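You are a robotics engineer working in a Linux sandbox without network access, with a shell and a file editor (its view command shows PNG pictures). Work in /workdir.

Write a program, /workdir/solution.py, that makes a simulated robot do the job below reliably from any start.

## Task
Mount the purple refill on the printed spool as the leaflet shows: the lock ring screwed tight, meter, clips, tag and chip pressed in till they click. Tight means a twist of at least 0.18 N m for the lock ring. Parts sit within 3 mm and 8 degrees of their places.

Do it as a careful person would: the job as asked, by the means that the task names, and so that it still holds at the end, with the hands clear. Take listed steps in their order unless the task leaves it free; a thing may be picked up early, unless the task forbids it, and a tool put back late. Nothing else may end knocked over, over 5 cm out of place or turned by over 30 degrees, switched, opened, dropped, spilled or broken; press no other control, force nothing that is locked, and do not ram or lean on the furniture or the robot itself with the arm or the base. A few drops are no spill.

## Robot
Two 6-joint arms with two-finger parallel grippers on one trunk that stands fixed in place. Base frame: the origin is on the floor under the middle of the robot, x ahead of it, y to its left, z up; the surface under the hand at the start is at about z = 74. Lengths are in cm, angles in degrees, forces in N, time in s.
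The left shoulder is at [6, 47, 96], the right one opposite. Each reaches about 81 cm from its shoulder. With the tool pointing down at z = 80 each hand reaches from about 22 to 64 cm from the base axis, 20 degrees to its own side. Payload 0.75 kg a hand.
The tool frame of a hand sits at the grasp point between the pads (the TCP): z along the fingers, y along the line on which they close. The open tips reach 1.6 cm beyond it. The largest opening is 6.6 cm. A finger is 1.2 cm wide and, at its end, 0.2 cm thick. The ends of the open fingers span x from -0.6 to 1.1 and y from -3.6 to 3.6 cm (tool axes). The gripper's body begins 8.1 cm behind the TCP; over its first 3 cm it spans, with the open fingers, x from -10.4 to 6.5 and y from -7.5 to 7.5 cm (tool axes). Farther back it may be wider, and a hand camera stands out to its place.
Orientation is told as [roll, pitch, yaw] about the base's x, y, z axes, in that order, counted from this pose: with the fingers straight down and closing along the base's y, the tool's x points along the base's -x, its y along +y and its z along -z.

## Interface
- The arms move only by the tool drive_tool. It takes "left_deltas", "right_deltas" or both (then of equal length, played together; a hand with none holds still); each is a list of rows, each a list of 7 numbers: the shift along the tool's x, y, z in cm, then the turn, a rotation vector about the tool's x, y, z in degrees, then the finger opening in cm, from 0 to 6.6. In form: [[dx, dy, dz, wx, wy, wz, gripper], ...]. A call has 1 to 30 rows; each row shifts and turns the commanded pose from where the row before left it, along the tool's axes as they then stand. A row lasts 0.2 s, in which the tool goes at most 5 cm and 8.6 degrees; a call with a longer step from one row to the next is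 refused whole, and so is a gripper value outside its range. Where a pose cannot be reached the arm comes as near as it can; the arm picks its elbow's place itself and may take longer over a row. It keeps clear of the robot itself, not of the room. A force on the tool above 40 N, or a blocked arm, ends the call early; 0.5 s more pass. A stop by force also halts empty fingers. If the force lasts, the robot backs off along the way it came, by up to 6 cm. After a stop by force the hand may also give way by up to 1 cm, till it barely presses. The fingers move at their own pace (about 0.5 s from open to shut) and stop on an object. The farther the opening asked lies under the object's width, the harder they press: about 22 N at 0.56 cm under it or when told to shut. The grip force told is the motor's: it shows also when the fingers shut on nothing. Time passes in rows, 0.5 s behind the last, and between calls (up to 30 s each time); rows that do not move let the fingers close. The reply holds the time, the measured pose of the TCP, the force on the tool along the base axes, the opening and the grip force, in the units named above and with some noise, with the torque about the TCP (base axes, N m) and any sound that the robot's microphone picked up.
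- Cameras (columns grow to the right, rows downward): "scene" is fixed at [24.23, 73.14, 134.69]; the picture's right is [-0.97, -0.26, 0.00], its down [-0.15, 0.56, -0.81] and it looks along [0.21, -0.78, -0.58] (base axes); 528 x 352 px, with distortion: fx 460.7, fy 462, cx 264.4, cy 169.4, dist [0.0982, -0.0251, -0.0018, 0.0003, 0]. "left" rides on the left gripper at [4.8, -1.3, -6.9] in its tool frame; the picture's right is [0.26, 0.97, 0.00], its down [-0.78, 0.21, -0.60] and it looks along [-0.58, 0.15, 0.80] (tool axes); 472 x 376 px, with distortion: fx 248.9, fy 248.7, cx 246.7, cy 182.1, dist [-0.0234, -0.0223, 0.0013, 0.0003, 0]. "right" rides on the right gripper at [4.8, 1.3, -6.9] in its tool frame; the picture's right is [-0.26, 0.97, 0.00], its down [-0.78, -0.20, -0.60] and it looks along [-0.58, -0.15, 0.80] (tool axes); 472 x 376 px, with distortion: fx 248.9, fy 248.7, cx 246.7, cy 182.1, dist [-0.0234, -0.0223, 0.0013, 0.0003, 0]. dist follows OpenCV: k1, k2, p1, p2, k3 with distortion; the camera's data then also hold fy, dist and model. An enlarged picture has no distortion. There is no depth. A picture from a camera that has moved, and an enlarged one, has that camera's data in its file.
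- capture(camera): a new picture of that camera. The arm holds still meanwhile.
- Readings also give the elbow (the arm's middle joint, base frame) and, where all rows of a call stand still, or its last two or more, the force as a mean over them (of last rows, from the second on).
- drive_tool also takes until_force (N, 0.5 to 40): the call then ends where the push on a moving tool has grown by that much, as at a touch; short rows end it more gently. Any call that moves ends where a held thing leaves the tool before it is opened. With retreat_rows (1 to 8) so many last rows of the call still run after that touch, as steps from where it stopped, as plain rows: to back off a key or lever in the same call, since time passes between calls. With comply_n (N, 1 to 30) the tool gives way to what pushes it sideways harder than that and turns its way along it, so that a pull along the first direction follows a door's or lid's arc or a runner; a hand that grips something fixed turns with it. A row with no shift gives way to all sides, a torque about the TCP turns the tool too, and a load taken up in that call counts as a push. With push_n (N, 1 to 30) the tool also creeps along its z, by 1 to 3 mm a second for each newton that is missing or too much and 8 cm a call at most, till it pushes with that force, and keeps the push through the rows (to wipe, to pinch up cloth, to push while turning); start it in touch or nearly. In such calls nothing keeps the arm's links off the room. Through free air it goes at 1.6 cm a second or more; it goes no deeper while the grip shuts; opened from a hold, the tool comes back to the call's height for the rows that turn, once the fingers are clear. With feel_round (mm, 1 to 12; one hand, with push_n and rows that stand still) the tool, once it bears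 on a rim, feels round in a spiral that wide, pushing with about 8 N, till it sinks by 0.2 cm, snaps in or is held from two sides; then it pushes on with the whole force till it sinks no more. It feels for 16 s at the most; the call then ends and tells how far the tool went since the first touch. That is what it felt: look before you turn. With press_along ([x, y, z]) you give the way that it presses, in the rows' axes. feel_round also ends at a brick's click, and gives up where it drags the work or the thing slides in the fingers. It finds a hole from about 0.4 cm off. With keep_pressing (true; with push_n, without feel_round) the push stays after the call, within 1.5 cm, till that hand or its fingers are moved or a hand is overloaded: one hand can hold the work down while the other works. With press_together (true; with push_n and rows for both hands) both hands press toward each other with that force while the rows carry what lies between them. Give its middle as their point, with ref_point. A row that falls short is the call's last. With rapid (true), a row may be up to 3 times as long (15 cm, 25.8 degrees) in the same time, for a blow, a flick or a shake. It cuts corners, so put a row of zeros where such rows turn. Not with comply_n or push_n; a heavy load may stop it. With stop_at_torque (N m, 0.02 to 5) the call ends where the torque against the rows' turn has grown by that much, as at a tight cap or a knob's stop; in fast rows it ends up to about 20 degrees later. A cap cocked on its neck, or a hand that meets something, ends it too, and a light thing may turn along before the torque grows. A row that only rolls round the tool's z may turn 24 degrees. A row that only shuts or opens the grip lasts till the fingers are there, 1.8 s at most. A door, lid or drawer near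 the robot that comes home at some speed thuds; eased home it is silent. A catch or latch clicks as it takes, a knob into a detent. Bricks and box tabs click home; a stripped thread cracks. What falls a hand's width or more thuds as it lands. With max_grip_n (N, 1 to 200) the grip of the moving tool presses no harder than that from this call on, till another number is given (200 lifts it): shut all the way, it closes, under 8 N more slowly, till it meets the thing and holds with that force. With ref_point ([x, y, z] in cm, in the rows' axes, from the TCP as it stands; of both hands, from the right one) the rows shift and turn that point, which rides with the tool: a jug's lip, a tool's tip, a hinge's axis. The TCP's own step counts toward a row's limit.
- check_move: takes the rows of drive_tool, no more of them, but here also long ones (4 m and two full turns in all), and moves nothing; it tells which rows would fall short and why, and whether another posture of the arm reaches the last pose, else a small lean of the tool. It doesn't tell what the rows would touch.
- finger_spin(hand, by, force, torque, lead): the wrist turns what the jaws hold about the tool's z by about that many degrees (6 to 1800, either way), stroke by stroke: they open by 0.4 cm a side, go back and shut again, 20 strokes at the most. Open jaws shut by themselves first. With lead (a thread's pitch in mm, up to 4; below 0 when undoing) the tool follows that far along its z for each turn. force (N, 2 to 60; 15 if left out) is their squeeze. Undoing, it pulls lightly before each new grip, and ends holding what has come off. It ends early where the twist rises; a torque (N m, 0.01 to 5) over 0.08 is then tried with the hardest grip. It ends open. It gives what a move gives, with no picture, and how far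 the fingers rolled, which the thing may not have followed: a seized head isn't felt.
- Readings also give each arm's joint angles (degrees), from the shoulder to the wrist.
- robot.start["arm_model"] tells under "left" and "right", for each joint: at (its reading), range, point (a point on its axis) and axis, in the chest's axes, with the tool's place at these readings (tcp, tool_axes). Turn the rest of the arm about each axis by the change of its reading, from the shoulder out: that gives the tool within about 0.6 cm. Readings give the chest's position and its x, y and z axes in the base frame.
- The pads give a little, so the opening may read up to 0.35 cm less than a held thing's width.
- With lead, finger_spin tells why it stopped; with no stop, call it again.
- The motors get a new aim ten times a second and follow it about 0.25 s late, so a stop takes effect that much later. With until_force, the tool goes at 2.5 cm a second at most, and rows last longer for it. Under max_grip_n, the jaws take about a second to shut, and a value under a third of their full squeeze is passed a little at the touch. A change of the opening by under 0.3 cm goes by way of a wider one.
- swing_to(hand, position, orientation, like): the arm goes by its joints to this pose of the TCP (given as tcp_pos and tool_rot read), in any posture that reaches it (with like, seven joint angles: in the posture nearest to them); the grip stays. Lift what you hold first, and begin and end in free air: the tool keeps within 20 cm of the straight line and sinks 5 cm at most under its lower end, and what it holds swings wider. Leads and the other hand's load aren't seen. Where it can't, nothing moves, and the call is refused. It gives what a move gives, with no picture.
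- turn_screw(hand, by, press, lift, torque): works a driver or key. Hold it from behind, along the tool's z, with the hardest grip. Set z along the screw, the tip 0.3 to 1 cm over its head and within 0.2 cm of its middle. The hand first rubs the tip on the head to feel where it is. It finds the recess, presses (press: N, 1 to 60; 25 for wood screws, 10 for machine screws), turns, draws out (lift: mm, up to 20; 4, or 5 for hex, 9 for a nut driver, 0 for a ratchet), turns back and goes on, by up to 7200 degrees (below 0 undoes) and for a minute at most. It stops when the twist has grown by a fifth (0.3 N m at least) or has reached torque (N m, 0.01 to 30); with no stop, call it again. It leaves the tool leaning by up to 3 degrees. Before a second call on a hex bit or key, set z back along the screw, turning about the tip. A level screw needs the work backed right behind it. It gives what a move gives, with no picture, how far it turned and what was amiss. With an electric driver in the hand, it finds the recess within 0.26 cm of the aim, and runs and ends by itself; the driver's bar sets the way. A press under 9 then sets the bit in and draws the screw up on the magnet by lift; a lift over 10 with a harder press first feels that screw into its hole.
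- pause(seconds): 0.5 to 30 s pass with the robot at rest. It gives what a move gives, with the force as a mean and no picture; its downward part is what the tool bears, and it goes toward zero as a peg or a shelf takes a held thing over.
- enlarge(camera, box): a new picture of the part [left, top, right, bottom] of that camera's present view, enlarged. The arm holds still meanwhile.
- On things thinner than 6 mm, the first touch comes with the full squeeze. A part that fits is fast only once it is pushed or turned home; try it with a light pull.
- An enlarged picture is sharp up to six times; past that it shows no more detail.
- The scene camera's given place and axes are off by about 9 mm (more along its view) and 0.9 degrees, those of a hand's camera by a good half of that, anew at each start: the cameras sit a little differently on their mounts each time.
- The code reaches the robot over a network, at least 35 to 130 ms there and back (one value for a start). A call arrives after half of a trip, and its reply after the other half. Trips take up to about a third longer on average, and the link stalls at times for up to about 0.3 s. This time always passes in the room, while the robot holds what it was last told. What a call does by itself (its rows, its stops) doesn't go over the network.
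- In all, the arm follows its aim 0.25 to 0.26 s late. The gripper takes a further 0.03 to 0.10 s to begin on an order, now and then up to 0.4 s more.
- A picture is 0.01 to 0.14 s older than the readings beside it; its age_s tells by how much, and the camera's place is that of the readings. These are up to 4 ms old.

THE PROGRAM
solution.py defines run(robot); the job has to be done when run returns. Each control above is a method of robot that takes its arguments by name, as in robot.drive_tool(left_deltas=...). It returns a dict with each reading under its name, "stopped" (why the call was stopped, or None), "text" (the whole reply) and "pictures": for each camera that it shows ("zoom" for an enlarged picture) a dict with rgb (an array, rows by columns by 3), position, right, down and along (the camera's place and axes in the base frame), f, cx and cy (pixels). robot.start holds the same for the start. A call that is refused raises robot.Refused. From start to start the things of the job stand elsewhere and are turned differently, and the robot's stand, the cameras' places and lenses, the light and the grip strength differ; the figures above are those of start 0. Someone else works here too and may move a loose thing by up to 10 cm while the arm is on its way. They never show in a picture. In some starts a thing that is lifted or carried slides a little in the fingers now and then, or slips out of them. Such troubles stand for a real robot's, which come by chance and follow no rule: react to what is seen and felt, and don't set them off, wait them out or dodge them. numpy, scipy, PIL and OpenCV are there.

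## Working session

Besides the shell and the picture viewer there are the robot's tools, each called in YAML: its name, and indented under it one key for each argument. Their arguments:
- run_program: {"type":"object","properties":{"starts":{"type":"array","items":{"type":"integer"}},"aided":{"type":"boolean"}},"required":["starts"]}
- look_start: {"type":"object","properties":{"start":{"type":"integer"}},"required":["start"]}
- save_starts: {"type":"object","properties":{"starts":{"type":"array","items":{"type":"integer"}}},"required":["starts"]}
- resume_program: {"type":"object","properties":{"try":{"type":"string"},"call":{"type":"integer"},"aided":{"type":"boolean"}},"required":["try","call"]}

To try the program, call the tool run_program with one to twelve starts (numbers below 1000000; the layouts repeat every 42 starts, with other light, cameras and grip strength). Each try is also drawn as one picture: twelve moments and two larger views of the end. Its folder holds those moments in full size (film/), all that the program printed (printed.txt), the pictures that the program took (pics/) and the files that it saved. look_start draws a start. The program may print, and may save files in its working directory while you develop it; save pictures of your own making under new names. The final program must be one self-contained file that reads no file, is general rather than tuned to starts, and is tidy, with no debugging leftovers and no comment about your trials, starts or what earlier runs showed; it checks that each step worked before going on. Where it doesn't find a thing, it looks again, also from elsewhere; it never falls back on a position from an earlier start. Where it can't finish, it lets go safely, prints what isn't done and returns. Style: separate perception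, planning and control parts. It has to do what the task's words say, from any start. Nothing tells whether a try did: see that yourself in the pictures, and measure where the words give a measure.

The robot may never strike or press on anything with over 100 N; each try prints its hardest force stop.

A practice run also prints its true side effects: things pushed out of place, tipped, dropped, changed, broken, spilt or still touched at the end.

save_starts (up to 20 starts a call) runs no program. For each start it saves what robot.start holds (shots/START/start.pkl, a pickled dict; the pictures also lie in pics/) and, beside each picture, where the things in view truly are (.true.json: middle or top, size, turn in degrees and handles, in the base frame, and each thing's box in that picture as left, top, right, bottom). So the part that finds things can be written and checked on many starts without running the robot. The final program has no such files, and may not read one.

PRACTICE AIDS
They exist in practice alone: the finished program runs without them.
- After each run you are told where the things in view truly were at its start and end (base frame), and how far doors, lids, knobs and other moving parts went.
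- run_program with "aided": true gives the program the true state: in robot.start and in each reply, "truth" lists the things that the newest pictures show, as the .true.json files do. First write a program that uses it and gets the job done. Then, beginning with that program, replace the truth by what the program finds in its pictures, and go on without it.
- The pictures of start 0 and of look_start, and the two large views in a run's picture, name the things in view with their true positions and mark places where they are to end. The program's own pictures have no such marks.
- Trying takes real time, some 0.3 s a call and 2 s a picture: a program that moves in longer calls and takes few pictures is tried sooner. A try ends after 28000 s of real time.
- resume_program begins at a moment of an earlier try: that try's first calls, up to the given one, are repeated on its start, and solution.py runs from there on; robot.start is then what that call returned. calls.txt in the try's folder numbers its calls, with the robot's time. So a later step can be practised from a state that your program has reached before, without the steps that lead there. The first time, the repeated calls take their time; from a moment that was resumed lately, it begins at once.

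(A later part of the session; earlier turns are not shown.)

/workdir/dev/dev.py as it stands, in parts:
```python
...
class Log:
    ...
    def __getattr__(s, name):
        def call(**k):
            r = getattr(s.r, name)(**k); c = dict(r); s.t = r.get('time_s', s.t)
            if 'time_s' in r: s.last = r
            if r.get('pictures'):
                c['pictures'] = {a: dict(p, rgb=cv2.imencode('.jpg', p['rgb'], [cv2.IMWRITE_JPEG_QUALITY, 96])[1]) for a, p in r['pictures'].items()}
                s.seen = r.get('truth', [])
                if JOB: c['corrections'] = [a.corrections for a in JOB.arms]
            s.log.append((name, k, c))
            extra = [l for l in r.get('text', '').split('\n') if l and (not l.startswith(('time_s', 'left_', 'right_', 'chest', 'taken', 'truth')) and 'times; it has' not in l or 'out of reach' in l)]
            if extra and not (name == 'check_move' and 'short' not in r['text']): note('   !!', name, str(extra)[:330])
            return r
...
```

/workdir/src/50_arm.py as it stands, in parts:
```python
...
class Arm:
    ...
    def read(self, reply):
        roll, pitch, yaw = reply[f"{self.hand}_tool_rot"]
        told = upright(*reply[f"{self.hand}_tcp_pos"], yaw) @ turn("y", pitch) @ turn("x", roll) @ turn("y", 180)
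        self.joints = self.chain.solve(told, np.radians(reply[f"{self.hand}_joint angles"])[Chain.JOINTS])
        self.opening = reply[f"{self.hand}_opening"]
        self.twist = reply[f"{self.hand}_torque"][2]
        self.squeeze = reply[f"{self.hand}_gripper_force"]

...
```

```bash
cd /workdir; cat src/70_handling.py
```

```text
# ======================================================================
# Control: taking, carrying and fitting one part, guided by the hand's camera.
# ======================================================================

class Trouble(Exception):
    """Something did not go as planned."""


class Hand:
    """What one hand does with the parts."""

    TIGHT = 0.33

    def __init__(self, arm, layout):
        self.arm, self.layout = arm, layout
        self.held, self.grip, self.hold = None, None, None

    # Moving

    def go(self, tool, pace=4.0, eager=1.0):
        self.check(self.arm.move(tool, pace, eager))
        if np.abs(difference(tool, self.arm.tool) * Chain.LEVER).max() > 2.5:
            raise Trouble("the hand did not get where it was sent")

    def check(self, stopped):
        """After a move: make sure that it ran to its end, and that the load is still in the fingers."""
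        if self.held:
            if self.arm.squeeze < 5:
                self.arm.set_grip(0)
            if self.arm.opening < self.grip.width - 0.6:
                name, self.held = self.held.part.name, None
                raise Trouble(f"the {name} slipped out of the fingers")
            self.held.place = self.arm.tool @ self.hold
        if stopped:
            raise Trouble(stopped)

    def travel(self, goal):
        """Go to a tool pose, over the things on the table."""
        for tool in way(self.layout, self.arm, goal, self.held):
            if np.abs(difference(tool, self.arm.tool) * Chain.LEVER).max() > 0.7 or self.arm.grip > self.arm.opening + 1:
                self.go(tool, 3.0 if self.held else 4.0)

    def rise(self, height):
        self.go(drawn_in(self.arm, shift(z=height) @ self.arm.tool), 1.0)

    def park(self):
        side = np.sign(self.arm.chain.shoulder[1])
        parked = shift(28, 38 * side, self.layout.table + 26) @ tool_down(-20 * side)
        if np.linalg.norm(difference(parked, self.arm.tool)) > 3:
            self.travel(parked)

    def descend(self, goal, point, tolerance=0.12):
        """Come down to a tool pose without overshooting it, and bring a point of the tool exactly into line."""
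        arm = self.arm
        for eager in (0.5, 0, 0, 0):
            self.go(goal, 0.6, eager)
            if arm.tool[2, 3] < goal[2, 3] + tolerance:
                break
        for _ in range(3):
            now = apply(arm.tool, point)
            step = np.r_[(apply(goal, point) - now)[:2], difference(goal, arm.tool)[5]]
            if np.hypot(*step[:2]) < 0.07 and abs(step[2]) < np.radians(0.8):
                break
            self.check(arm.trim(now, 0.8 * step))

    # Looking

    def picture_of(self, thing, margin):
        picture = self.arm.photograph(thing.middle, thing.part.radius + margin)
        return picture.behind([other for other in self.layout.things if other is not thing])

    def locate(self, thing, reach, swing=15):
        """Correct a thing's place from a picture; it may be this far and this much turned from where it was."""
        picture = self.picture_of(thing, reach + 0.3)
        if lean_of(thing.place) < 3:
            fit = find_upright(picture, thing.part, thing.place, self.layout.table + thing.level, reach, swing)
        else:
            fit = find_free(picture, thing.part, thing.place, reach, swing)
        if fit.support < 0.5:
            raise Trouble(f"the {thing.part.name} is not where it was")
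        self.layout.move(thing, fit.place)

    def look_at(self, thing, heading=None):
        tool = choose_view(self.layout, self.arm, thing, heading)
        if tool is None:
            raise Trouble(f"there is no way to look at the {thing.part.name}")
        self.travel(tool)

    def inspect_spool(self, swing=15):
        face = self.layout.mounted(HUB, FLANGE)
        self.look_at(face)
        self.locate(face, 2.0, swing)

    def follow(self, base):
        """Correct the place of the part that the held one goes on, from what shows of it."""
        face = self.layout.mounted(HUB, FLANGE)
        for thing in {face: None, base: None}:
            fit = refine(self.picture_of(thing, 0.6), thing.part, thing.place, doubt(thing.part, 0.15, 0.05, 0.2, 0.7))
            if fit.support > 0.35 and thing is face:
                self.layout.move(face, fit.place)
            elif fit.support > 0.35:
                thing.place = fit.place

    def check_hold(self, lean=3):
        """Correct the held part's pose in the hand from a picture; it may have slid or swung in the fingers."""
        thing, part = self.held, self.held.part
        picture = self.arm.photograph(thing.middle, part.radius + 1.0)
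        fit = refine(picture, part, thing.place, doubt(part, 0.15, 0.15, lean, 3))
        if fit.support < 0.6:
            swings = [inverse(self.hold) @ shift(*TIP) @ turn("y", angle) @ shift(*-TIP) @ self.hold
                      for angle in range(-20, 21, 5)]
            slid = search(picture, part, thing.place, 0.8, swings, (0.97, 1, 1.03, 1.06))
            other = refine(picture, part, slid, doubt(part, 0.3, 0.3, 4, 3))
            fit = other if other.support > fit.support + 0.15 else fit
        if fit.support > 0.3:
            thing.place, self.hold = fit.place, inverse(self.arm.tool) @ fit.place

    def check_seat(self, thing, seat, within):
        """Make sure that a thing sits on its seat, a pose in the base frame."""
        picture = self.picture_of(thing, 1.5)
        fit = refine(picture, thing.part, seat, doubt(thing.part, 0.2, 0.3, 2, 4))
        off = to_twist(inverse(seat) @ fit.place)
        if fit.support < 0.4 or np.abs(off[:3]).max() > within or np.degrees(np.abs(off[3:])).max() > 7:
            raise Trouble(f"the {thing.part.name} is not on its seat")
        return fit.place

    # Taking and letting go

    def grab(self, thing, grip, grasp):
        """Come down on a thing from just over it, and shut the fingers."""
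        arm = self.arm
        arm.grip = opening_for(grip)
        self.travel(shift(z=thing.part.height - grip.height + 1.2) @ thing.place @ grasp)
        self.locate(thing, 0.7)
        self.descend(thing.place @ grasp, TIP)
        arm.set_grip(0)
        if not -0.5 < arm.opening - grip.width < 0.35:
            self.layout.shunned.append((arm, arm.tool, 3))
            arm.set_grip(opening_for(grip))
            raise Trouble(f"the fingers did not get hold of the {thing.part.name}")
        self.held, self.grip, self.hold = thing, grip, inverse(arm.tool) @ thing.place
        self.hold[1, 3] = inverse(grasp)[1, 3]
        thing.place = arm.tool @ self.hold

    def take(self, thing, transfer):
        tool = thing.place @ transfer.grasp
        self.arm.grip = WIDE_OPEN
        self.look_at(thing, np.degrees(np.arctan2(-tool[0, 1], tool[1, 1])))
        self.locate(thing, 1.5)
        self.grab(thing, transfer.grip, transfer.grasp)
        self.check_hold(lean=0.5)
        self.rise(2)
        self.check_hold()

    def release(self):
        """Open the fingers, and lift them clear of the part."""
        part, grip, self.held = self.held.part, self.grip, None
        self.arm.set_grip(min(grip.width + 1.0, WIDE_OPEN))
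        self.rise(part.height - grip.height + 2)

    def put_down(self, place):
        thing = self.held
        self.travel(shift(z=1.6) @ place @ inverse(self.hold))
        self.check_hold()
        self.descend(shift(z=-0.05) @ place @ inverse(self.hold), self.hold[:3, 3])
        thing.place, thing.level = place, 0.0
        self.release()
        self.locate(thing, 1.0)

    # Fitting

    def height_over(self, base, pose_on_base):
        return (inverse(base.place @ pose_on_base) @ self.held.place)[2, 3]

    def over(self, base, pose_on_base, height):
        """The tool pose that has the held part this high over its pose on the base."""
        return base.place @ shift(z=height) @ pose_on_base @ inverse(self.hold)

    def approach(self, base, pose_on_base, height):
        """Carry the held part to this height over its seat, and make sure that the spool is still there."""
        face, hover = self.layout.mounted(HUB, FLANGE), self.over(base, pose_on_base, height)
        self.travel(choose_peek(self.layout, self.arm, hover, self.held, face) if face.part is HUB else hover)
        self.locate(face, 1.5)
        self.travel(self.over(base, pose_on_base, height))

    def align(self, base, pose_on_base, height):
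        """Bring the held part to this height over its seat, and exactly in line with it."""
        for extra in (0.7, 0):
            self.check_hold()
            self.follow(base)
            self.descend(self.over(base, pose_on_base, height + extra), self.hold[:3, 3], 0.3 + extra)

    def lower(self, base, pose_on_base, heights):
        """Lower the held part through these heights, until it is held up; returns the height that it got to."""
        for height in heights:
            self.go(self.over(base, pose_on_base, height), 0.3, eager=0)
            if self.height_over(base, pose_on_base) > height + 0.45:
                break
        return self.height_over(base, pose_on_base)

    def slide_on(self, seat, base, pose_on_base):
        """Lower the held part onto or into the hub; returns whether it went down as far as it should."""
        height = self.lower(base, pose_on_base, [seat.entry - 0.4, seat.entry - 0.55])
        if seat.entry - seat.end < 1:
            return height < seat.entry + 0.2
        if height > seat.entry - 0.25:
            self.arm.feel_round(4, 6)
            self.check(None)
            height = self.height_over(base, pose_on_base)
        if height < seat.entry - 0.25:
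            height = self.lower(base, pose_on_base, [*np.arange(height - 0.7, seat.end + 0.2, -0.7), seat.end])
        return height < seat.end + 0.45

    def press(self, forces, clicks):
        """Press down harder and harder until there is one more click than these; returns whether there was."""
        rest = self.arm.aim
        for force in forces:
            if self.arm.clicks == clicks:
                self.check(self.arm.lean(force, rest))
        if self.arm.aim is not rest:
            self.check(self.arm.steer([rest], 0.3))
        return self.arm.clicks > clicks

    def push_home(self, thing, clicks):
        """Press on a part with the shut fingertips; returns whether it clicked."""
        arm = self.arm
        arm.set_grip(0)
        touch = shift(*apply(thing.place, [0, 0, thing.part.height + 0.1]) - apply(arm.tool, TIP)) @ arm.tool
        self.descend(shift(z=0.8) @ touch, TIP, 0.4)
        self.go(touch, 0.3, eager=0)
        clicked = self.press((8, 14, 20, 27), clicks)
        self.rise(3)
        return clicked

    def mount(self, seat, base, pose_on_base):
        """Put the held part on its seat and let go of it; a part that clicks is pressed until it does."""
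        thing, clicks = self.held, self.arm.clicks
        self.approach(base, pose_on_base, seat.entry + 1.6)
        for _ in range(3):
            self.align(base, pose_on_base, seat.entry + 0.5)
            if seat.clicks:
                self.lower(base, pose_on_base, [seat.entry, seat.entry / 3, 0])
                done = self.press((6, 11, 16, 22), clicks)
            else:
                done = self.slide_on(seat, base, pose_on_base)
            if done or seat.clicks and self.height_over(base, pose_on_base) < seat.entry - 0.15:
                self.release()
                if done or self.push_home(thing, clicks):
                    return
                break
            self.go(self.over(base, pose_on_base, seat.entry + 1.4), 0.5)
        raise Trouble(f"the {thing.part.name} does not go on")

    # Screwing

    def turn_ring(self, ring):
        """Take the ring anew and screw it down as far as the wrist turns; returns whether it is tight."""
        arm, grip = self.arm, RING.grips[0]
        ring.place = upright(*ring.place[:3, 3], yaw_of(ring.place))
        heading = round(wrap(outward(arm, ring.middle) + 140 - yaw_of(ring.place)) / 30) * 30
        self.grab(ring, grip, grasp_pose(RING, grip, heading, 0) @ shift(x=TIP[0]))
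        clockwise = -np.sign(arm.chain.axes[5, 2])
        rest, push, twists = arm.aim.copy(), 4, [0, 0]
        self.check(arm.lean(push, rest))
        while min(twists[-2:]) < self.TIGHT and rest[5] * clockwise < np.radians(135):
            rest[5] += clockwise * np.radians(15 if twists[-1] > 0.12 else 30)
            self.check(arm.lean(push, rest, 3.0))
            twists.append(arm.twist)
            if 0.12 < arm.twist < self.TIGHT + 0.03:
                push = min(push + 4, 24)
        rest[5] = arm.joints[5]
        self.check(arm.steer([rest], 0.5))
        self.release()
        return min(twists[-2:]) >= self.TIGHT
```

```bash
cd /workdir; cat src/80_job.py
```

```text
# ======================================================================
# Control: looking over the table, and calibrating the arms.
# ======================================================================

class Scout:
    """Finds things with the cameras of both hands."""

    # x, y, height over the table, heading, tilt
    STATIONS = {"left": ((29, 10, 29, -10, -8), (42, 12, 28, -10, 12), (42, 36, 29, -10, 12), (28, 36, 30, -10, -8)),
                "right": ((29, -12, 29, 10, -8), (42, -12, 28, 10, 12))}
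    DETOURS = (np.eye(4), shift(2, 6, -3) @ turn("z", 35), shift(2, -6, -3) @ turn("z", -35))
    # distance from the shoulder, swing round it, height over the table, heading
    POSTURES = ((40, 0, 30, 0), (50, -12, 18, 50), (54, 0, 16, 100), (50, 12, 18, -50), (40, 16, 20, -30),
                (30, 0, 28, 0), (40, -16, 20, 30), (46, 0, 22, -90))

    def __init__(self, hands, layout):
        self.hands, self.layout = hands, layout
        self.calibrated = False

    def overviews(self, detour):
        """Go from station to station, giving the hand and its picture at each."""
        for hand in self.hands:
            self.clear_for(hand)
            for x, y, height, heading, tilt in self.STATIONS[hand.arm.hand]:
                hand.arm.grip = WIDE_OPEN
                station = shift(x, y, self.layout.table + height) @ detour @ tool_down(heading, tilt)
                hand.travel(drawn_in(hand.arm, station))
                yield hand, hand.arm.photograph()

    def clear_for(self, hand):
        for other in self.hands:
            if other is not hand:
                other.park()

    def survey(self, things, with_mat=False):
        """Find these things, wherever they are on the table; looks again from elsewhere for those that hide."""
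        missing, cells = list(things), False
        for detour in self.DETOURS:
            for hand, picture in self.overviews(detour):
                cells = cells | mat_in(picture, self.layout.table)
                for thing in list(missing):
                    if self.identify(hand, picture, thing, missing):
                        missing.remove(thing)
                if not missing and not with_mat:
                    return
            if with_mat:
                self.layout.set_mat(cells)
            if not missing:
                return
        raise Trouble("found no " + ", ".join(thing.part.name for thing in missing))

    def identify(self, hand, overview, thing, missing):
        """Look closely wherever the overview shows the thing's mark; returns whether it is there."""
        part, foot = thing.part, self.layout.table + thing.level
        lost = missing + self.layout.spool * any(other in missing for other in self.layout.spool)
        known = [other for other in self.layout.things if other not in lost]
        for spot in spots_of(overview.behind(known), part.mark, foot)[:3]:
            picture = hand.arm.photograph(spot, part.radius + 1.5).behind(known)
            fit = self.recognise(picture, part, spot, foot, 0 if thing.place is None else yaw_of(thing.place))
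            if fit.support > 0.68 and fit.coverage > 0.55:
                if part not in LOOK_ALIKE or self.recognise(picture, LOOK_ALIKE[part], spot, foot).support < fit.support:
                    self.layout.move(thing, stood_up(picture, part, fit.place, foot))
                    return True
        return False

    def recognise(self, picture, part, spot, foot, yaw=0):
        guess = upright(*picture.ground(picture.project(spot), foot + part.mark.height)[:2], foot, yaw)
        if self.calibrated:
            return find_upright(picture, part, guess, foot, 1.0, 180)
        return find_free(picture, part, guess, 1.0, 180)

    def calibrate(self):
        """Calibrate both arms by sighting the two plates from many postures."""
        plates = [thing for thing in self.layout.spool + self.layout.loose if thing.part in (HUB, FLANGE)]
        self.survey(plates)
        calibration = Calibration([hand.arm for hand in self.hands])
        for hand in self.hands:
            self.clear_for(hand)
            for count, tool in enumerate(self.postures(hand.arm, plates)):
                hand.arm.grip = 3.0 if count % 2 else WIDE_OPEN
                hand.travel(tool)
                if count < 4:
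                    self.sight_fingers(calibration, hand.arm)
                for plate in plates:
                    self.sight_plate(calibration, hand, plate, 3 if count else 5)
                calibration.solve()
                self.layout.table = calibration.table
                for plate in calibration.landmarks:
                    plate.place = calibration.place_of(plate)
            if not calibration.is_sound(hand.arm):
                raise Trouble(f"the sightings of the {hand.arm.hand} camera do not agree")
        self.calibrated = True

    def postures(self, arm, plates):
        middle = min((plate.place[:3, 3] for plate in plates), key=lambda p: np.linalg.norm(p - arm.chain.shoulder))
        ahead = outward(arm, middle)
        for distance, swing, height, heading in self.POSTURES:
            x, y, _ = arm.chain.shoulder + apply(turn("z", ahead + swing), [distance, 0, 0])
            tool = arm.aimed(shift(max(x, 26), y, self.layout.table + height) @ tool_down(ahead + heading), middle)
            if np.isfinite(strain(arm, tool[None]) + self.layout.crowding(arm, shift(z=-4) @ tool[None], WIDE_OPEN)):
                yield tool

    def sight_fingers(self, calibration, arm):
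        mount, support = fit_mount(arm, arm.photograph(apply(arm.tool, TIP), arm.opening / 2 + 1))
        if support > 0.75:
            calibration.add_mount(arm, mount)
            calibration.solve()

    def sight_plate(self, calibration, hand, plate, reach):
        if view_of(self.layout, hand.arm, hand.arm.tool, plate) > 0.55:
            picture = hand.picture_of(plate, reach)
            fit = find_free(picture, plate.part, plate.place, reach, 15)
            if fit.support > 0.65 and fit.coverage > 0.55:
                calibration.add_sighting(picture, plate, fit.place)


# ======================================================================
# Control: the job, step by step.
# ======================================================================

class Job:
    ATTEMPTS = 6

    def __init__(self, robot):
        self.robot, self.layout = robot, Layout()
        self.arms = [Arm(robot, hand) for hand in HANDS]
        self.hands = {arm: Hand(arm, self.layout) for arm in self.arms}
        self.scout = Scout(list(self.hands.values()), self.layout)
        self.surveyed = False

    def steps(self):
        yield "the calibration", self.scout.calibrate, ()
        yield "the hub", self.stand_hub, ()
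        for seat in SEATS:
            yield f"the {seat.part.name}", self.mount, (seat,)
            if seat.part is RING:
                yield "screwing the lock ring tight", self.tighten, ()

    def run(self):
        steps = list(self.steps())
        while steps and self.succeeds(*steps[0]):
            print(f"Done: {steps.pop(0)[0]}.")
        self.succeeds("clearing the hands", self.clear_hands, ())
        print("Not done: " + ", ".join(name for name, _, _ in steps) + "." if steps else "The refill is mounted.")

    def succeeds(self, name, step, arguments):
        """Try a step until it works; after any trouble the hands are freed and everything is looked for anew."""
        for _ in range(self.ATTEMPTS):
            try:
                self.free_hands()
                step(*arguments)
                return True
            except (Trouble, self.robot.Refused) as trouble:
                print(f"Trouble with {name}: {trouble}.")
                self.surveyed = False
        return False

    def free_hands(self):
        """Set down what a hand still holds."""
        for arm, hand in self.hands.items():
            if hand.held in self.layout.spool[1:]:
                hand.release()
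            elif hand.held:
                place = choose_rest(self.layout, arm, hand.held)
                hand.put_down(place) if place is not None else hand.release()

    def clear_hands(self):
        for arm, hand in self.hands.items():
            arm.grip = WIDE_OPEN
            hand.park()

    def survey(self):
        if not self.surveyed:
            layout = self.layout
            self.scout.survey([layout.mounted(HUB, COIL, FLANGE)] + sorted(layout.loose, key=lambda t: -t.part.radius),
                              with_mat=not len(layout.spots))
            if len(layout.spool) > 1:
                self.spool_hand().inspect_spool(180)
            self.surveyed = True

    def hand_for(self, arm):
        self.scout.clear_for(self.hands[arm])
        return self.hands[arm]

    def spool_hand(self):
        return self.hand_for(min(self.arms, key=lambda arm: np.linalg.norm(self.layout.hub.middle - arm.chain.shoulder)))

    def feasible(self, thing, plan):
        """The best transfer that `plan` makes with a planner, and that the robot can carry out."""
        for _ in range(12):
            transfer = plan(Planner(self.layout, self.arms, thing))
            if transfer is None:
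                break
            arm = self.hand_for(transfer.arm).arm
            tools = [place @ transfer.grasp for place in (thing.place, transfer.goal)]
            barred = [(arm, tool, np.inf) for tool in tools if not arm.can_reach(tool)]
            if not barred:
                return transfer
            self.layout.shunned += barred
        raise Trouble(f"there is no way to take the {thing.part.name}")

    def shift_thing(self, thing, transfer):
        hand = self.hands[transfer.arm]
        hand.take(thing, transfer)
        hand.put_down(transfer.goal)

    def hand_over(self, thing, goals, rise, steepest):
        """Pass a thing on until a hand can bring it to one of the goals; returns that last transfer."""
        for _ in range(3):
            transfer = self.feasible(thing, lambda planner: planner.plan(goals, rise, steepest))
            if transfer.final:
                return transfer
            self.shift_thing(thing, transfer)
        raise Trouble(f"no hand can bring the {thing.part.name} to its place")

    def stand_hub(self):
        """Stand the hub where a hand can work on it from straight above."""
        self.survey()
        layout, hub = self.layout, self.layout.hub
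        layout.site = site = choose_site(layout, self.arms)
        if np.hypot(*(hub.place[:2, 3] - site)) < 0.1:
            return
        worker = min(self.arms, key=lambda arm: np.hypot(*(site - arm.chain.shoulder[:2])))
        for thing in layout.in_the_way(site):
            onward = {arm: 0 if arm is worker else 3 for arm in self.arms}
            self.shift_thing(thing, self.feasible(thing, lambda planner: planner.relay(onward)[0]))
        goals = [upright(*site, layout.table, yaw) for yaw in range(0, 360, 30)]
        self.shift_thing(hub, self.hand_over(hub, goals, 4, 55))

    def mount(self, seat):
        self.survey()
        layout, base = self.layout, self.layout.mounted(seat.base)
        layout.site = layout.hub.place[:2, 3]
        goals = [base.place @ pose_on_base for pose_on_base in seat.poses()]
        thing = min((thing for thing in layout.loose if thing.part is seat.part), key=lambda t: gap(t.place, goals[0]))
        transfer = self.hand_over(thing, [shift(z=seat.end) @ goal for goal in goals], seat.entry - seat.end + 3, 26)
        hand, pose_on_base = self.hands[transfer.arm], inverse(base.place) @ shift(z=-seat.end) @ transfer.goal
        hand.take(thing, transfer)
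        hand.mount(seat, base, pose_on_base)
        self.confirm(hand, thing, seat, base, pose_on_base)

    def confirm(self, hand, thing, seat, base, pose_on_base):
        """Make sure that a part sits where it was put, and count it to the spool."""
        layout = self.layout
        if thing.part is RING:
            pose_on_base = shift(z=0.85) @ pose_on_base
        thing.place, thing.level = base.place @ pose_on_base, base.level + pose_on_base[2, 3]
        layout.loose.remove(thing)
        layout.spool.append(thing)
        try:
            hand.inspect_spool()
            thing.place = hand.check_seat(thing, base.place @ pose_on_base, 0.5 if thing.part is RING else 0.3)
        except Trouble:
            if not seat.clicks:
                layout.spool.remove(thing)
                layout.loose.append(thing)
                thing.level = 0.0
                raise

    def tighten(self):
        self.survey()
        ring, flange = self.layout.mounted(RING), self.layout.mounted(FLANGE)
        hand = self.spool_hand()
        for _ in range(8):
            tight = hand.turn_ring(ring)
            height, yaw = ring.place[2, 3], yaw_of(ring.place)
            hand.inspect_spool(180)
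            ring.place = hand.check_seat(ring, upright(*flange.place[:2, 3], height, yaw), 0.5)
            ring.level = ring.place[2, 3] - self.layout.table
            if tight:
                return
        raise Trouble("the lock ring does not get tight")


def run(robot):
    Job(robot).run()
```

```bash
cd /workdir; python - <<'E'
import re
s=open('dev/dev.py').read()
s=s.replace("and 'times; it has' not in l or","and 'times; it has' not in l and 'joints allow' not in l or")
open('dev/dev.py','w').write(s)
E
grep -v "joints allow" runs/024_start15/notes.txt | awk '/STEP the meter/{f=1} f' | cut -c1-170 | head -120
```

```text
#366 STEP the meter t=415
#368 take meter left final=True w=4.5 from (30.40 48.97 76.72 y-14.7 l0.0) to (47.84 18.52 82.98 y-40.1 l0.1) t=415
#372   locate meter s0.97 c1.00 (30.10 48.85 73.96 y45.2 l0.1)  T[-0.80 0.05 -0.04 y0 tilt0]
#375   locate meter s1.00 c1.00 (30.15 48.82 73.91 y45.2 l0.1)  T[-0.75 0.02 -0.09 y0 tilt0]
#377   descend [ 0.01 -0.01 -0.05 -0.17  0.18  0.15]
#378   grab opening 4.25/4.50
#379   check_hold meter s1.00 c0.86 (30.17 48.85 73.90 y45.3 l0.2) [ 0.01 -0.01 -0.01 -0.23 -0.04  0.07] T[-0.73 0.06 -0.10 y0 tilt1]
#381   check_hold meter s0.99 c0.86 (30.27 48.91 75.96 y45.4 l0.8) [ 0.01 -0.01 -0.   -0.23 -0.13 -0.05] T[-0.75 0.02 -0.04 y0 tilt1]
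#386   locate flange s0.92 c0.41 (47.61 18.63 78.59 y-160.0 l0.0)  T[-0.79 0.03 -0.01 y1 tilt0]
#388   check_hold meter s0.93 c0.86 (47.79 18.65 82.32 y18.7 l1.3) [-0.   -0.   -0.   -0.09 -0.02  0.  ] T[-0.71 0.07 0.02 y1 tilt1]
#389   follow flange s0.91 c0.41 (47.64 18.65 78.60 y-160.1 l0.1) [ 0.03  0.02  0.01  0.05  0.   -0.08] T[-0.76 0.04 0.00 y1 tilt0]
#393   descend [ 0.03  0.01  0.15 -0.75 -0.12  0.21]
#394   check_hold meter s0.95 c0.86 (47.67 18.62 82.45 y20.1 l0.7) [ 0.    0.   -0.   -0.   -0.01  0.02] T[-0.73 0.03 -0.05 y0 tilt1]
#395   follow flange s0.93 c0.42 (47.62 18.64 78.59 y-160.1 l0.1) [-0.02 -0.01 -0.01  0.01  0.    0.  ] T[-0.78 0.04 -0.01 y1 tilt0]
#398   descend [-0.01 -0.08 -0.01  0.22 -0.24 -0.17]
#401   lower [0.85 0.28 0.  ] -> 0.09 [-0.01 -0.01 -0.02  0.12  0.08] F[0.1 0.3 3.2]
#402   lean 6 J6 -8 Tz -0.03 z 82.91 F[ 2.9 -2.3 11.6]
#408   locate flange s0.89 c0.65 (47.67 18.64 78.59 y-160.2 l0.1)  T[-0.63 0.04 -0.01 y1 tilt0]
#409   check_seat meter s0.92 c1.00 (47.69 18.63 80.30 y19.8 l0.2) [ 0.02 -0.01  0.05  0.06  0.1  -0.01] T[-0.60 0.03 -0.00 y-0 tilt0]
#409 PRINT Done: the meter.
#409 STEP the clip t=454
#411 take clip left final=True w=1.2 from (33.98 21.35 76.07 y-126.9 l0.0) to (41.82 16.32 81.08 y-70.2 l0.1) t=454
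#415   locate clip s0.87 c0.84 (34.11 21.38 74.00 y-37.0 l0.1)  T[-0.79 0.18 -0.00 y-0 tilt0]
#417   locate clip s0.82 c0.88 (34.08 21.35 73.97 y-37.0 l0.0)  T[-0.82 0.15 -0.03 y0 tilt0]
#418   descend [-0.03  0.02 -0.02  0.07 -0.01  0.02]
#419   grab opening 1.12/1.20
#420   check_hold clip s0.85 c0.39 (34.05 21.39 73.96 y-37.1 l0.1) [-0.    0.02 -0.01 -0.09  0.05 -0.14] T[-0.85 0.19 -0.04 y-0 tilt0]
#422   check_hold clip s0.85 c0.41 (33.99 21.35 75.84 y-36.9 l0.4) [ 0.01  0.02  0.03 -0.07 -0.12  0.13] T[-0.81 0.25 0.04 y0 tilt0]
#428   locate flange s0.87 c0.41 (47.55 18.66 78.63 y-160.2 l0.2)  T[-0.75 0.06 0.03 y1 tilt0]
#430   check_hold clip s0.65 c0.41 (41.81 16.63 80.81 y18.8 l2.0) [ 0.    0.   -0.01 -0.19  0.08  0.06] T[-0.78 0.06 0.01 y1 tilt2]
#431   follow flange s0.94 c0.34 (47.52 18.71 78.64 y-160.1 l0.2) [-0.03  0.04  0.    0.05  0.03  0.05] T[-0.78 0.10 0.04 y1 tilt0]
#432   descend [-0.07  0.04  0.06 -0.51 -0.3  -0.04]
#433   check_hold clip s0.58 c0.41 (41.54 16.59 80.80 y19.8 l0.6) [-0.   -0.   -0.   -0.09  0.02  0.01] T[-0.87 0.09 -0.10 y1 tilt0]
#433   check_hold clip s0.70 c0.58 (41.42 16.62 81.11 y19.5 l13.8) [-0.05  0.05  0.    1.58  0.58 -0.3 ] T[-1.03 0.26 0.21 y1 tilt0]
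#434   follow flange s0.85 c0.36 (47.47 18.66 78.56 y-160.2 l0.1) [-0.05 -0.04 -0.07 -0.05  0.09 -0.1 ] T[-0.83 0.06 -0.04 y1 tilt0]
#436   descend [ 0.02  0.02 -0.01  0.11  0.16 -0.02]
#439   lower [0.53 0.18 0.  ] -> 0.47 [ 0.25 -0.35 -0.58 -0.68 -0.05] F[ 1.9 -2.6 12.2]
#440   lean 6 J6 -32 Tz 0.02 z 81.44 F[ 1.9 -2.1 17.3]
#441   lean 11 J6 -32 Tz -0.01 z 81.43 F[ 2.7 -2.6 20.8]
#442   lean 16 J6 -32 Tz -0.03 z 81.41 F[ 1.5 -0.7 11.1]
#443   lean 22 J6 -32 Tz -0.05 z 80.92 F[ 4.6 -4.  29.4]
#449   locate flange s0.93 c0.57 (47.49 18.67 78.56 y-160.4 l0.1)  T[-0.71 0.17 -0.04 y1 tilt0]
#450   check_seat clip s0.87 c0.96 (41.58 16.57 78.98 y18.9 l0.3) [ 0.01  0.02  0.04  0.16  0.17 -0.71] T[-0.72 0.17 -0.02 y-0 tilt0]
#450 PRINT Done: the clip.
#450 STEP the clip t=495
#452 take clip left final=True w=2.0 from (29.95 -3.38 76.17 y-88.2 l10.0) to (53.40 20.77 81.15 y19.6 l10.0) t=495
#456   locate clip s0.96 c0.78 (29.83 -3.65 74.01 y-88.1 l0.0)  T[-0.77 0.15 0.01 y-0 tilt0]
#458   locate clip s0.86 c0.80 (29.81 -3.62 73.95 y-88.4 l0.0)  T[-0.79 0.18 -0.05 y-0 tilt0]
#459   descend [-0.05  0.01 -0.12  0.07  0.17  0.17]
#460   grab opening 1.95/2.00
#461   check_hold clip s0.58 c0.38 (29.84 -3.65 73.97 y-88.4 l0.0) [-0.01 -0.02  0.02  0.01 -0.   -0.01] T[-0.86 0.15 -0.03 y-0 tilt0]
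#461   check_hold clip s0.79 c0.64 (29.78 -3.41 73.84 y-88.2 l18.5) [-0.01 -0.08 -0.09  1.48 -0.01  0.16] T[-0.92 0.60 -0.16 y-0 tilt0]
#463   check_hold clip s0.66 c0.64 (29.73 -3.39 75.23 y-88.0 l18.9) [-0.    0.01  0.02 -0.59 -0.14  0.06] T[-0.88 0.62 -0.07 y-0 tilt0]
#469   locate flange s0.82 c0.38 (47.60 18.56 78.60 y-160.5 l0.1)  T[-0.59 0.06 0.00 y1 tilt0]
#473   check_hold clip s0.63 c0.66 (53.59 20.67 81.84 y19.1 l0.5) [-0.    0.   -0.   -0.    0.03 -0.07] T[-1.11 -0.22 0.34 y0 tilt19]
#474   follow flange s0.72 c0.38 (47.64 18.52 78.68 y-160.6 l0.1) [ 0.03 -0.04  0.08  0.04 -0.05 -0.13] T[-0.56 0.02 0.08 y0 tilt0]
#476   descend [-0.01  0.01 -0.28  0.19 -0.02 -0.13]
#477   check_hold clip s0.59 c0.64 (53.56 20.63 80.52 y19.3 l0.3) [-0.    0.   -0.    0.01  0.06 -0.  ] T[-1.14 -0.17 0.22 y0 tilt19]
#477   check_hold clip s0.53 c0.55 (54.08 20.82 80.31 y19.1 l20.1) [ 0.09  0.01 -0.22 -0.2  -0.1  -0.21] T[-0.84 -0.05 0.01 y0 tilt19]
#478   follow flange s0.83 c0.35 (47.62 18.55 78.63 y-160.5 l0.1) [-0.02  0.03 -0.06 -0.03  0.05  0.09] T[-0.58 0.05 0.03 y0 tilt0]
#481   descend [-0.   -0.04 -0.57 -0.05 -0.51  0.16]
#484   lower [0.53 0.18 0.  ] -> 0.35 [ 0.06  0.   -0.1   0.01 -0.03] F[-3.5  1.2  1.4]
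#485   lean 6 J6 41 Tz 0.02 z 81.15 F[-4.4  1.2 10.8]
#486   lean 11 J6 41 Tz 0.00 z 80.76 F[ 1.8 -1.6 13. ]
#487   lean 16 J6 41 Tz 0.05 z 80.72 F[ 3.1 -1.5 16.8]
#488   lean 22 J6 41 Tz 0.08 z 80.65 F[ 2.5 -1.9 21.6]
#491 push_home 
#496   descend [-0.05 -0.03  0.12  0.02 -0.19  0.15]
#498   lean 8 J6 41 Tz -0.02 z 80.76 F[ 0.5 -1.2  1.3]
#499   lean 14 J6 41 Tz 0.03 z 80.28 F[ 1.6 -0.6  6.9]
#500   lean 20 J6 41 Tz 0.01 z 80.25 F[ 3.2 -1.3 14.8]
#501   lean 27 J6 41 Tz 0.02 z 80.24 F[-1.5 -0.7 19.7]
#503 PRINT Trouble with the clip: the clip does not go on.
#503 survey 
#507   identify flange s0.59 c0.91 (46.60 18.55 78.61 y-160.0 l0.2)  T[-0.80 0.35 0.01 y1 tilt0]
#508   identify tag s0.87 c0.84 (27.31 0.94 73.92 y45.4 l0.0)  T[-0.59 0.24 -0.08 y0 tilt0]
#508   identify meter s0.42 c1.00 (27.29 1.05 73.83 y45.5 l0.1)  T[-20.11 -17.15 -6.47 y26 tilt0]
#509   identify clip s0.52 c0.78 (43.31 17.36 73.97 y19.0 l0.0)  T[1.91 1.26 -5.03 y0 tilt0]
#510   identify clip s0.14 c0.89 (75.52 17.45 73.98 y87.1 l0.0)  T[20.62 -4.75 -0.02 y44 tilt0]
#511   identify clip s0.30 c0.89 (72.19 7.16 73.96 y86.0 l0.0)  T[17.29 -15.04 -0.04 y43 tilt0]
#512   identify chip s0.17 c0.73 (44.89 23.09 73.96 y-46.8 l0.0)  T[11.99 21.49 -0.04 y-5 tilt0]
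#513   identify chip s0.92 c0.89 (32.32 1.86 73.95 y-40.9 l0.0)  T[-0.58 0.26 -0.05 y1 tilt0]
#516   identify flange s0.63 c0.98 (46.54 18.43 78.62 y-160.1 l0.1)  T[-0.86 0.23 0.02 y1 tilt0]
#517   identify clip s0.33 c0.80 (41.83 16.96 73.97 y18.8 l0.0)  T[0.43 0.86 -5.03 y-0 tilt0]
#518   identify clip s0.19 c0.89 (73.99 16.87 73.96 y81.3 l0.0)  T[19.09 -5.33 -0.04 y38 tilt0]
#519   identify clip s0.26 c0.89 (72.05 14.54 73.99 y89.6 l0.0)  T[17.15 -7.66 -0.01 y47 tilt0]
#522   identify flange s0.66 c0.96 (46.86 18.40 78.57 y-160.1 l0.2)  T[-0.54 0.20 -0.03 y1 tilt0]
#523   identify clip s0.84 c0.88 (54.38 22.51 73.94 y43.7 l0.1)  T[-0.52 0.31 -0.06 y1 tilt0]
#534   identify flange s0.52 c0.83 (46.61 18.56 78.53 y19.7 l0.2)  T[-0.79 0.36 -0.07 y-179 tilt0]
#537   identify flange s0.64 c0.90 (46.57 18.34 78.58 y-160.1 l0.2)  T[-0.83 0.14 -0.02 y1 tilt0]
#545   identify flange s0.26 c0.73 (46.25 17.87 78.61 y142.2 l0.4)  T[-1.15 -0.34 0.01 y-57 tilt0]
#551   identify flange s0.60 c0.99 (46.55 18.54 78.72 y-160.2 l0.4)  T[-0.85 0.34 0.12 y1 tilt0]
#556   identify flange s0.62 c0.99 (46.72 18.38 78.56 y-160.1 l0.2)  T[-0.68 0.18 -0.04 y1 tilt0]
#559   identify flange s0.63 c0.99 (46.81 18.41 78.74 y-160.3 l0.2)  T[-0.60 0.21 0.14 y1 tilt0]
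#564 PRINT Trouble with the clip: found no flange.
#564 survey 
#568   identify flange s0.57 c0.92 (46.58 18.54 78.61 y-160.2 l0.2)  T[-0.82 0.34 0.01 y1 tilt0]
#569   identify tag s0.83 c0.84 (27.23 1.00 73.93 y45.1 l0.0)  T[-0.67 0.30 -0.07 y0 tilt0]
#569   identify meter s0.41 c1.00 (27.19 1.09 73.84 y44.9 l0.1)  T[-20.21 -17.11 -6.46 y26 tilt0]
#570   identify clip s0.38 c0.88 (43.04 16.88 73.97 y109.4 l0.0)  T[1.64 0.78 -5.03 y-90 tilt0]
#571   identify clip s0.25 c0.89 (75.64 17.35 73.99 y93.3 l0.0)  T[20.74 -4.85 -0.01 y50 tilt0]
#572   identify chip s0.19 c0.81 (44.18 21.98 73.97 y-21.1 l0.0)  T[11.28 20.38 -0.03 y21 tilt0]
#573   identify chip s0.19 c0.81 (50.37 24.58 73.97 y-80.1 l0.0)  T[17.47 22.98 -0.03 y-38 tilt0]
#574   identify chip s0.21 c0.81 (53.61 17.14 73.97 y-38.7 l0.0)  T[20.71 15.54 -0.03 y3 tilt0]
#577   identify flange s0.63 c1.00 (46.53 18.44 78.58 y-160.1 l0.1)  T[-0.87 0.23 -0.02 y1 tilt0]
#578   identify clip s0.35 c0.81 (41.79 16.97 73.98 y19.1 l0.0)  T[0.39 0.87 -5.02 y0 tilt0]
#579   identify clip s0.14 c0.89 (73.92 16.86 73.97 y78.9 l0.0)  T[19.02 -5.34 -0.03 y36 tilt0]
#580   identify clip s0.30 c0.89 (71.98 14.56 73.99 y89.9 l0.0)  T[17.08 -7.64 -0.01 y47 tilt0]
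#581   identify chip s0.27 c0.81 (50.20 24.03 73.96 y-30.5 l0.0)  T[17.30 22.43 -0.04 y12 tilt0]
#582   identify chip s0.27 c0.80 (42.91 21.60 73.99 y-25.5 l0.0)  T[10.01 20.00 -0.01 y16 tilt0]
#583   identify chip s0.33 c0.81 (52.69 16.82 73.98 y-26.1 l0.0)  T[19.79 15.22 -0.02 y16 tilt0]
#586   identify flange s0.64 c0.96 (46.89 18.39 78.55 y-160.1 l0.2)  T[-0.51 0.19 -0.05 y1 tilt0]
#587   identify clip s0.71 c0.88 (54.39 22.49 73.95 y43.7 l0.1)  T[-0.51 0.29 -0.05 y1 tilt0]
#588   identify chip s0.25 c0.81 (45.94 11.29 73.98 y-29.4 l0.0)  T[13.04 9.69 -0.02 y13 tilt0]
#589   identify chip s0.12 c0.80 (50.54 21.39 73.97 y-26.1 l0.0)  T[17.64 19.79 -0.03 y16 tilt0]
#590   identify chip s0.21 c0.81 (44.25 18.47 73.98 y-22.5 l0.0)  T[11.35 16.87 -0.02 y19 tilt0]
#593   identify chip s0.94 c0.81 (32.51 1.96 73.96 y-41.0 l0.0)  T[-0.39 0.36 -0.04 y1 tilt0]
#603   identify flange s0.55 c0.85 (46.66 18.60 78.59 y-160.2 l0.2)  T[-0.74 0.39 -0.01 y1 tilt0]
#606   identify flange s0.63 c0.88 (46.57 18.35 78.55 y-160.1 l0.2)  T[-0.83 0.15 -0.05 y1 tilt0]
#614   identify flange s0.26 c0.74 (46.22 17.83 78.66 y142.1 l0.4)  T[-1.18 -0.37 0.06 y-57 tilt0]
```

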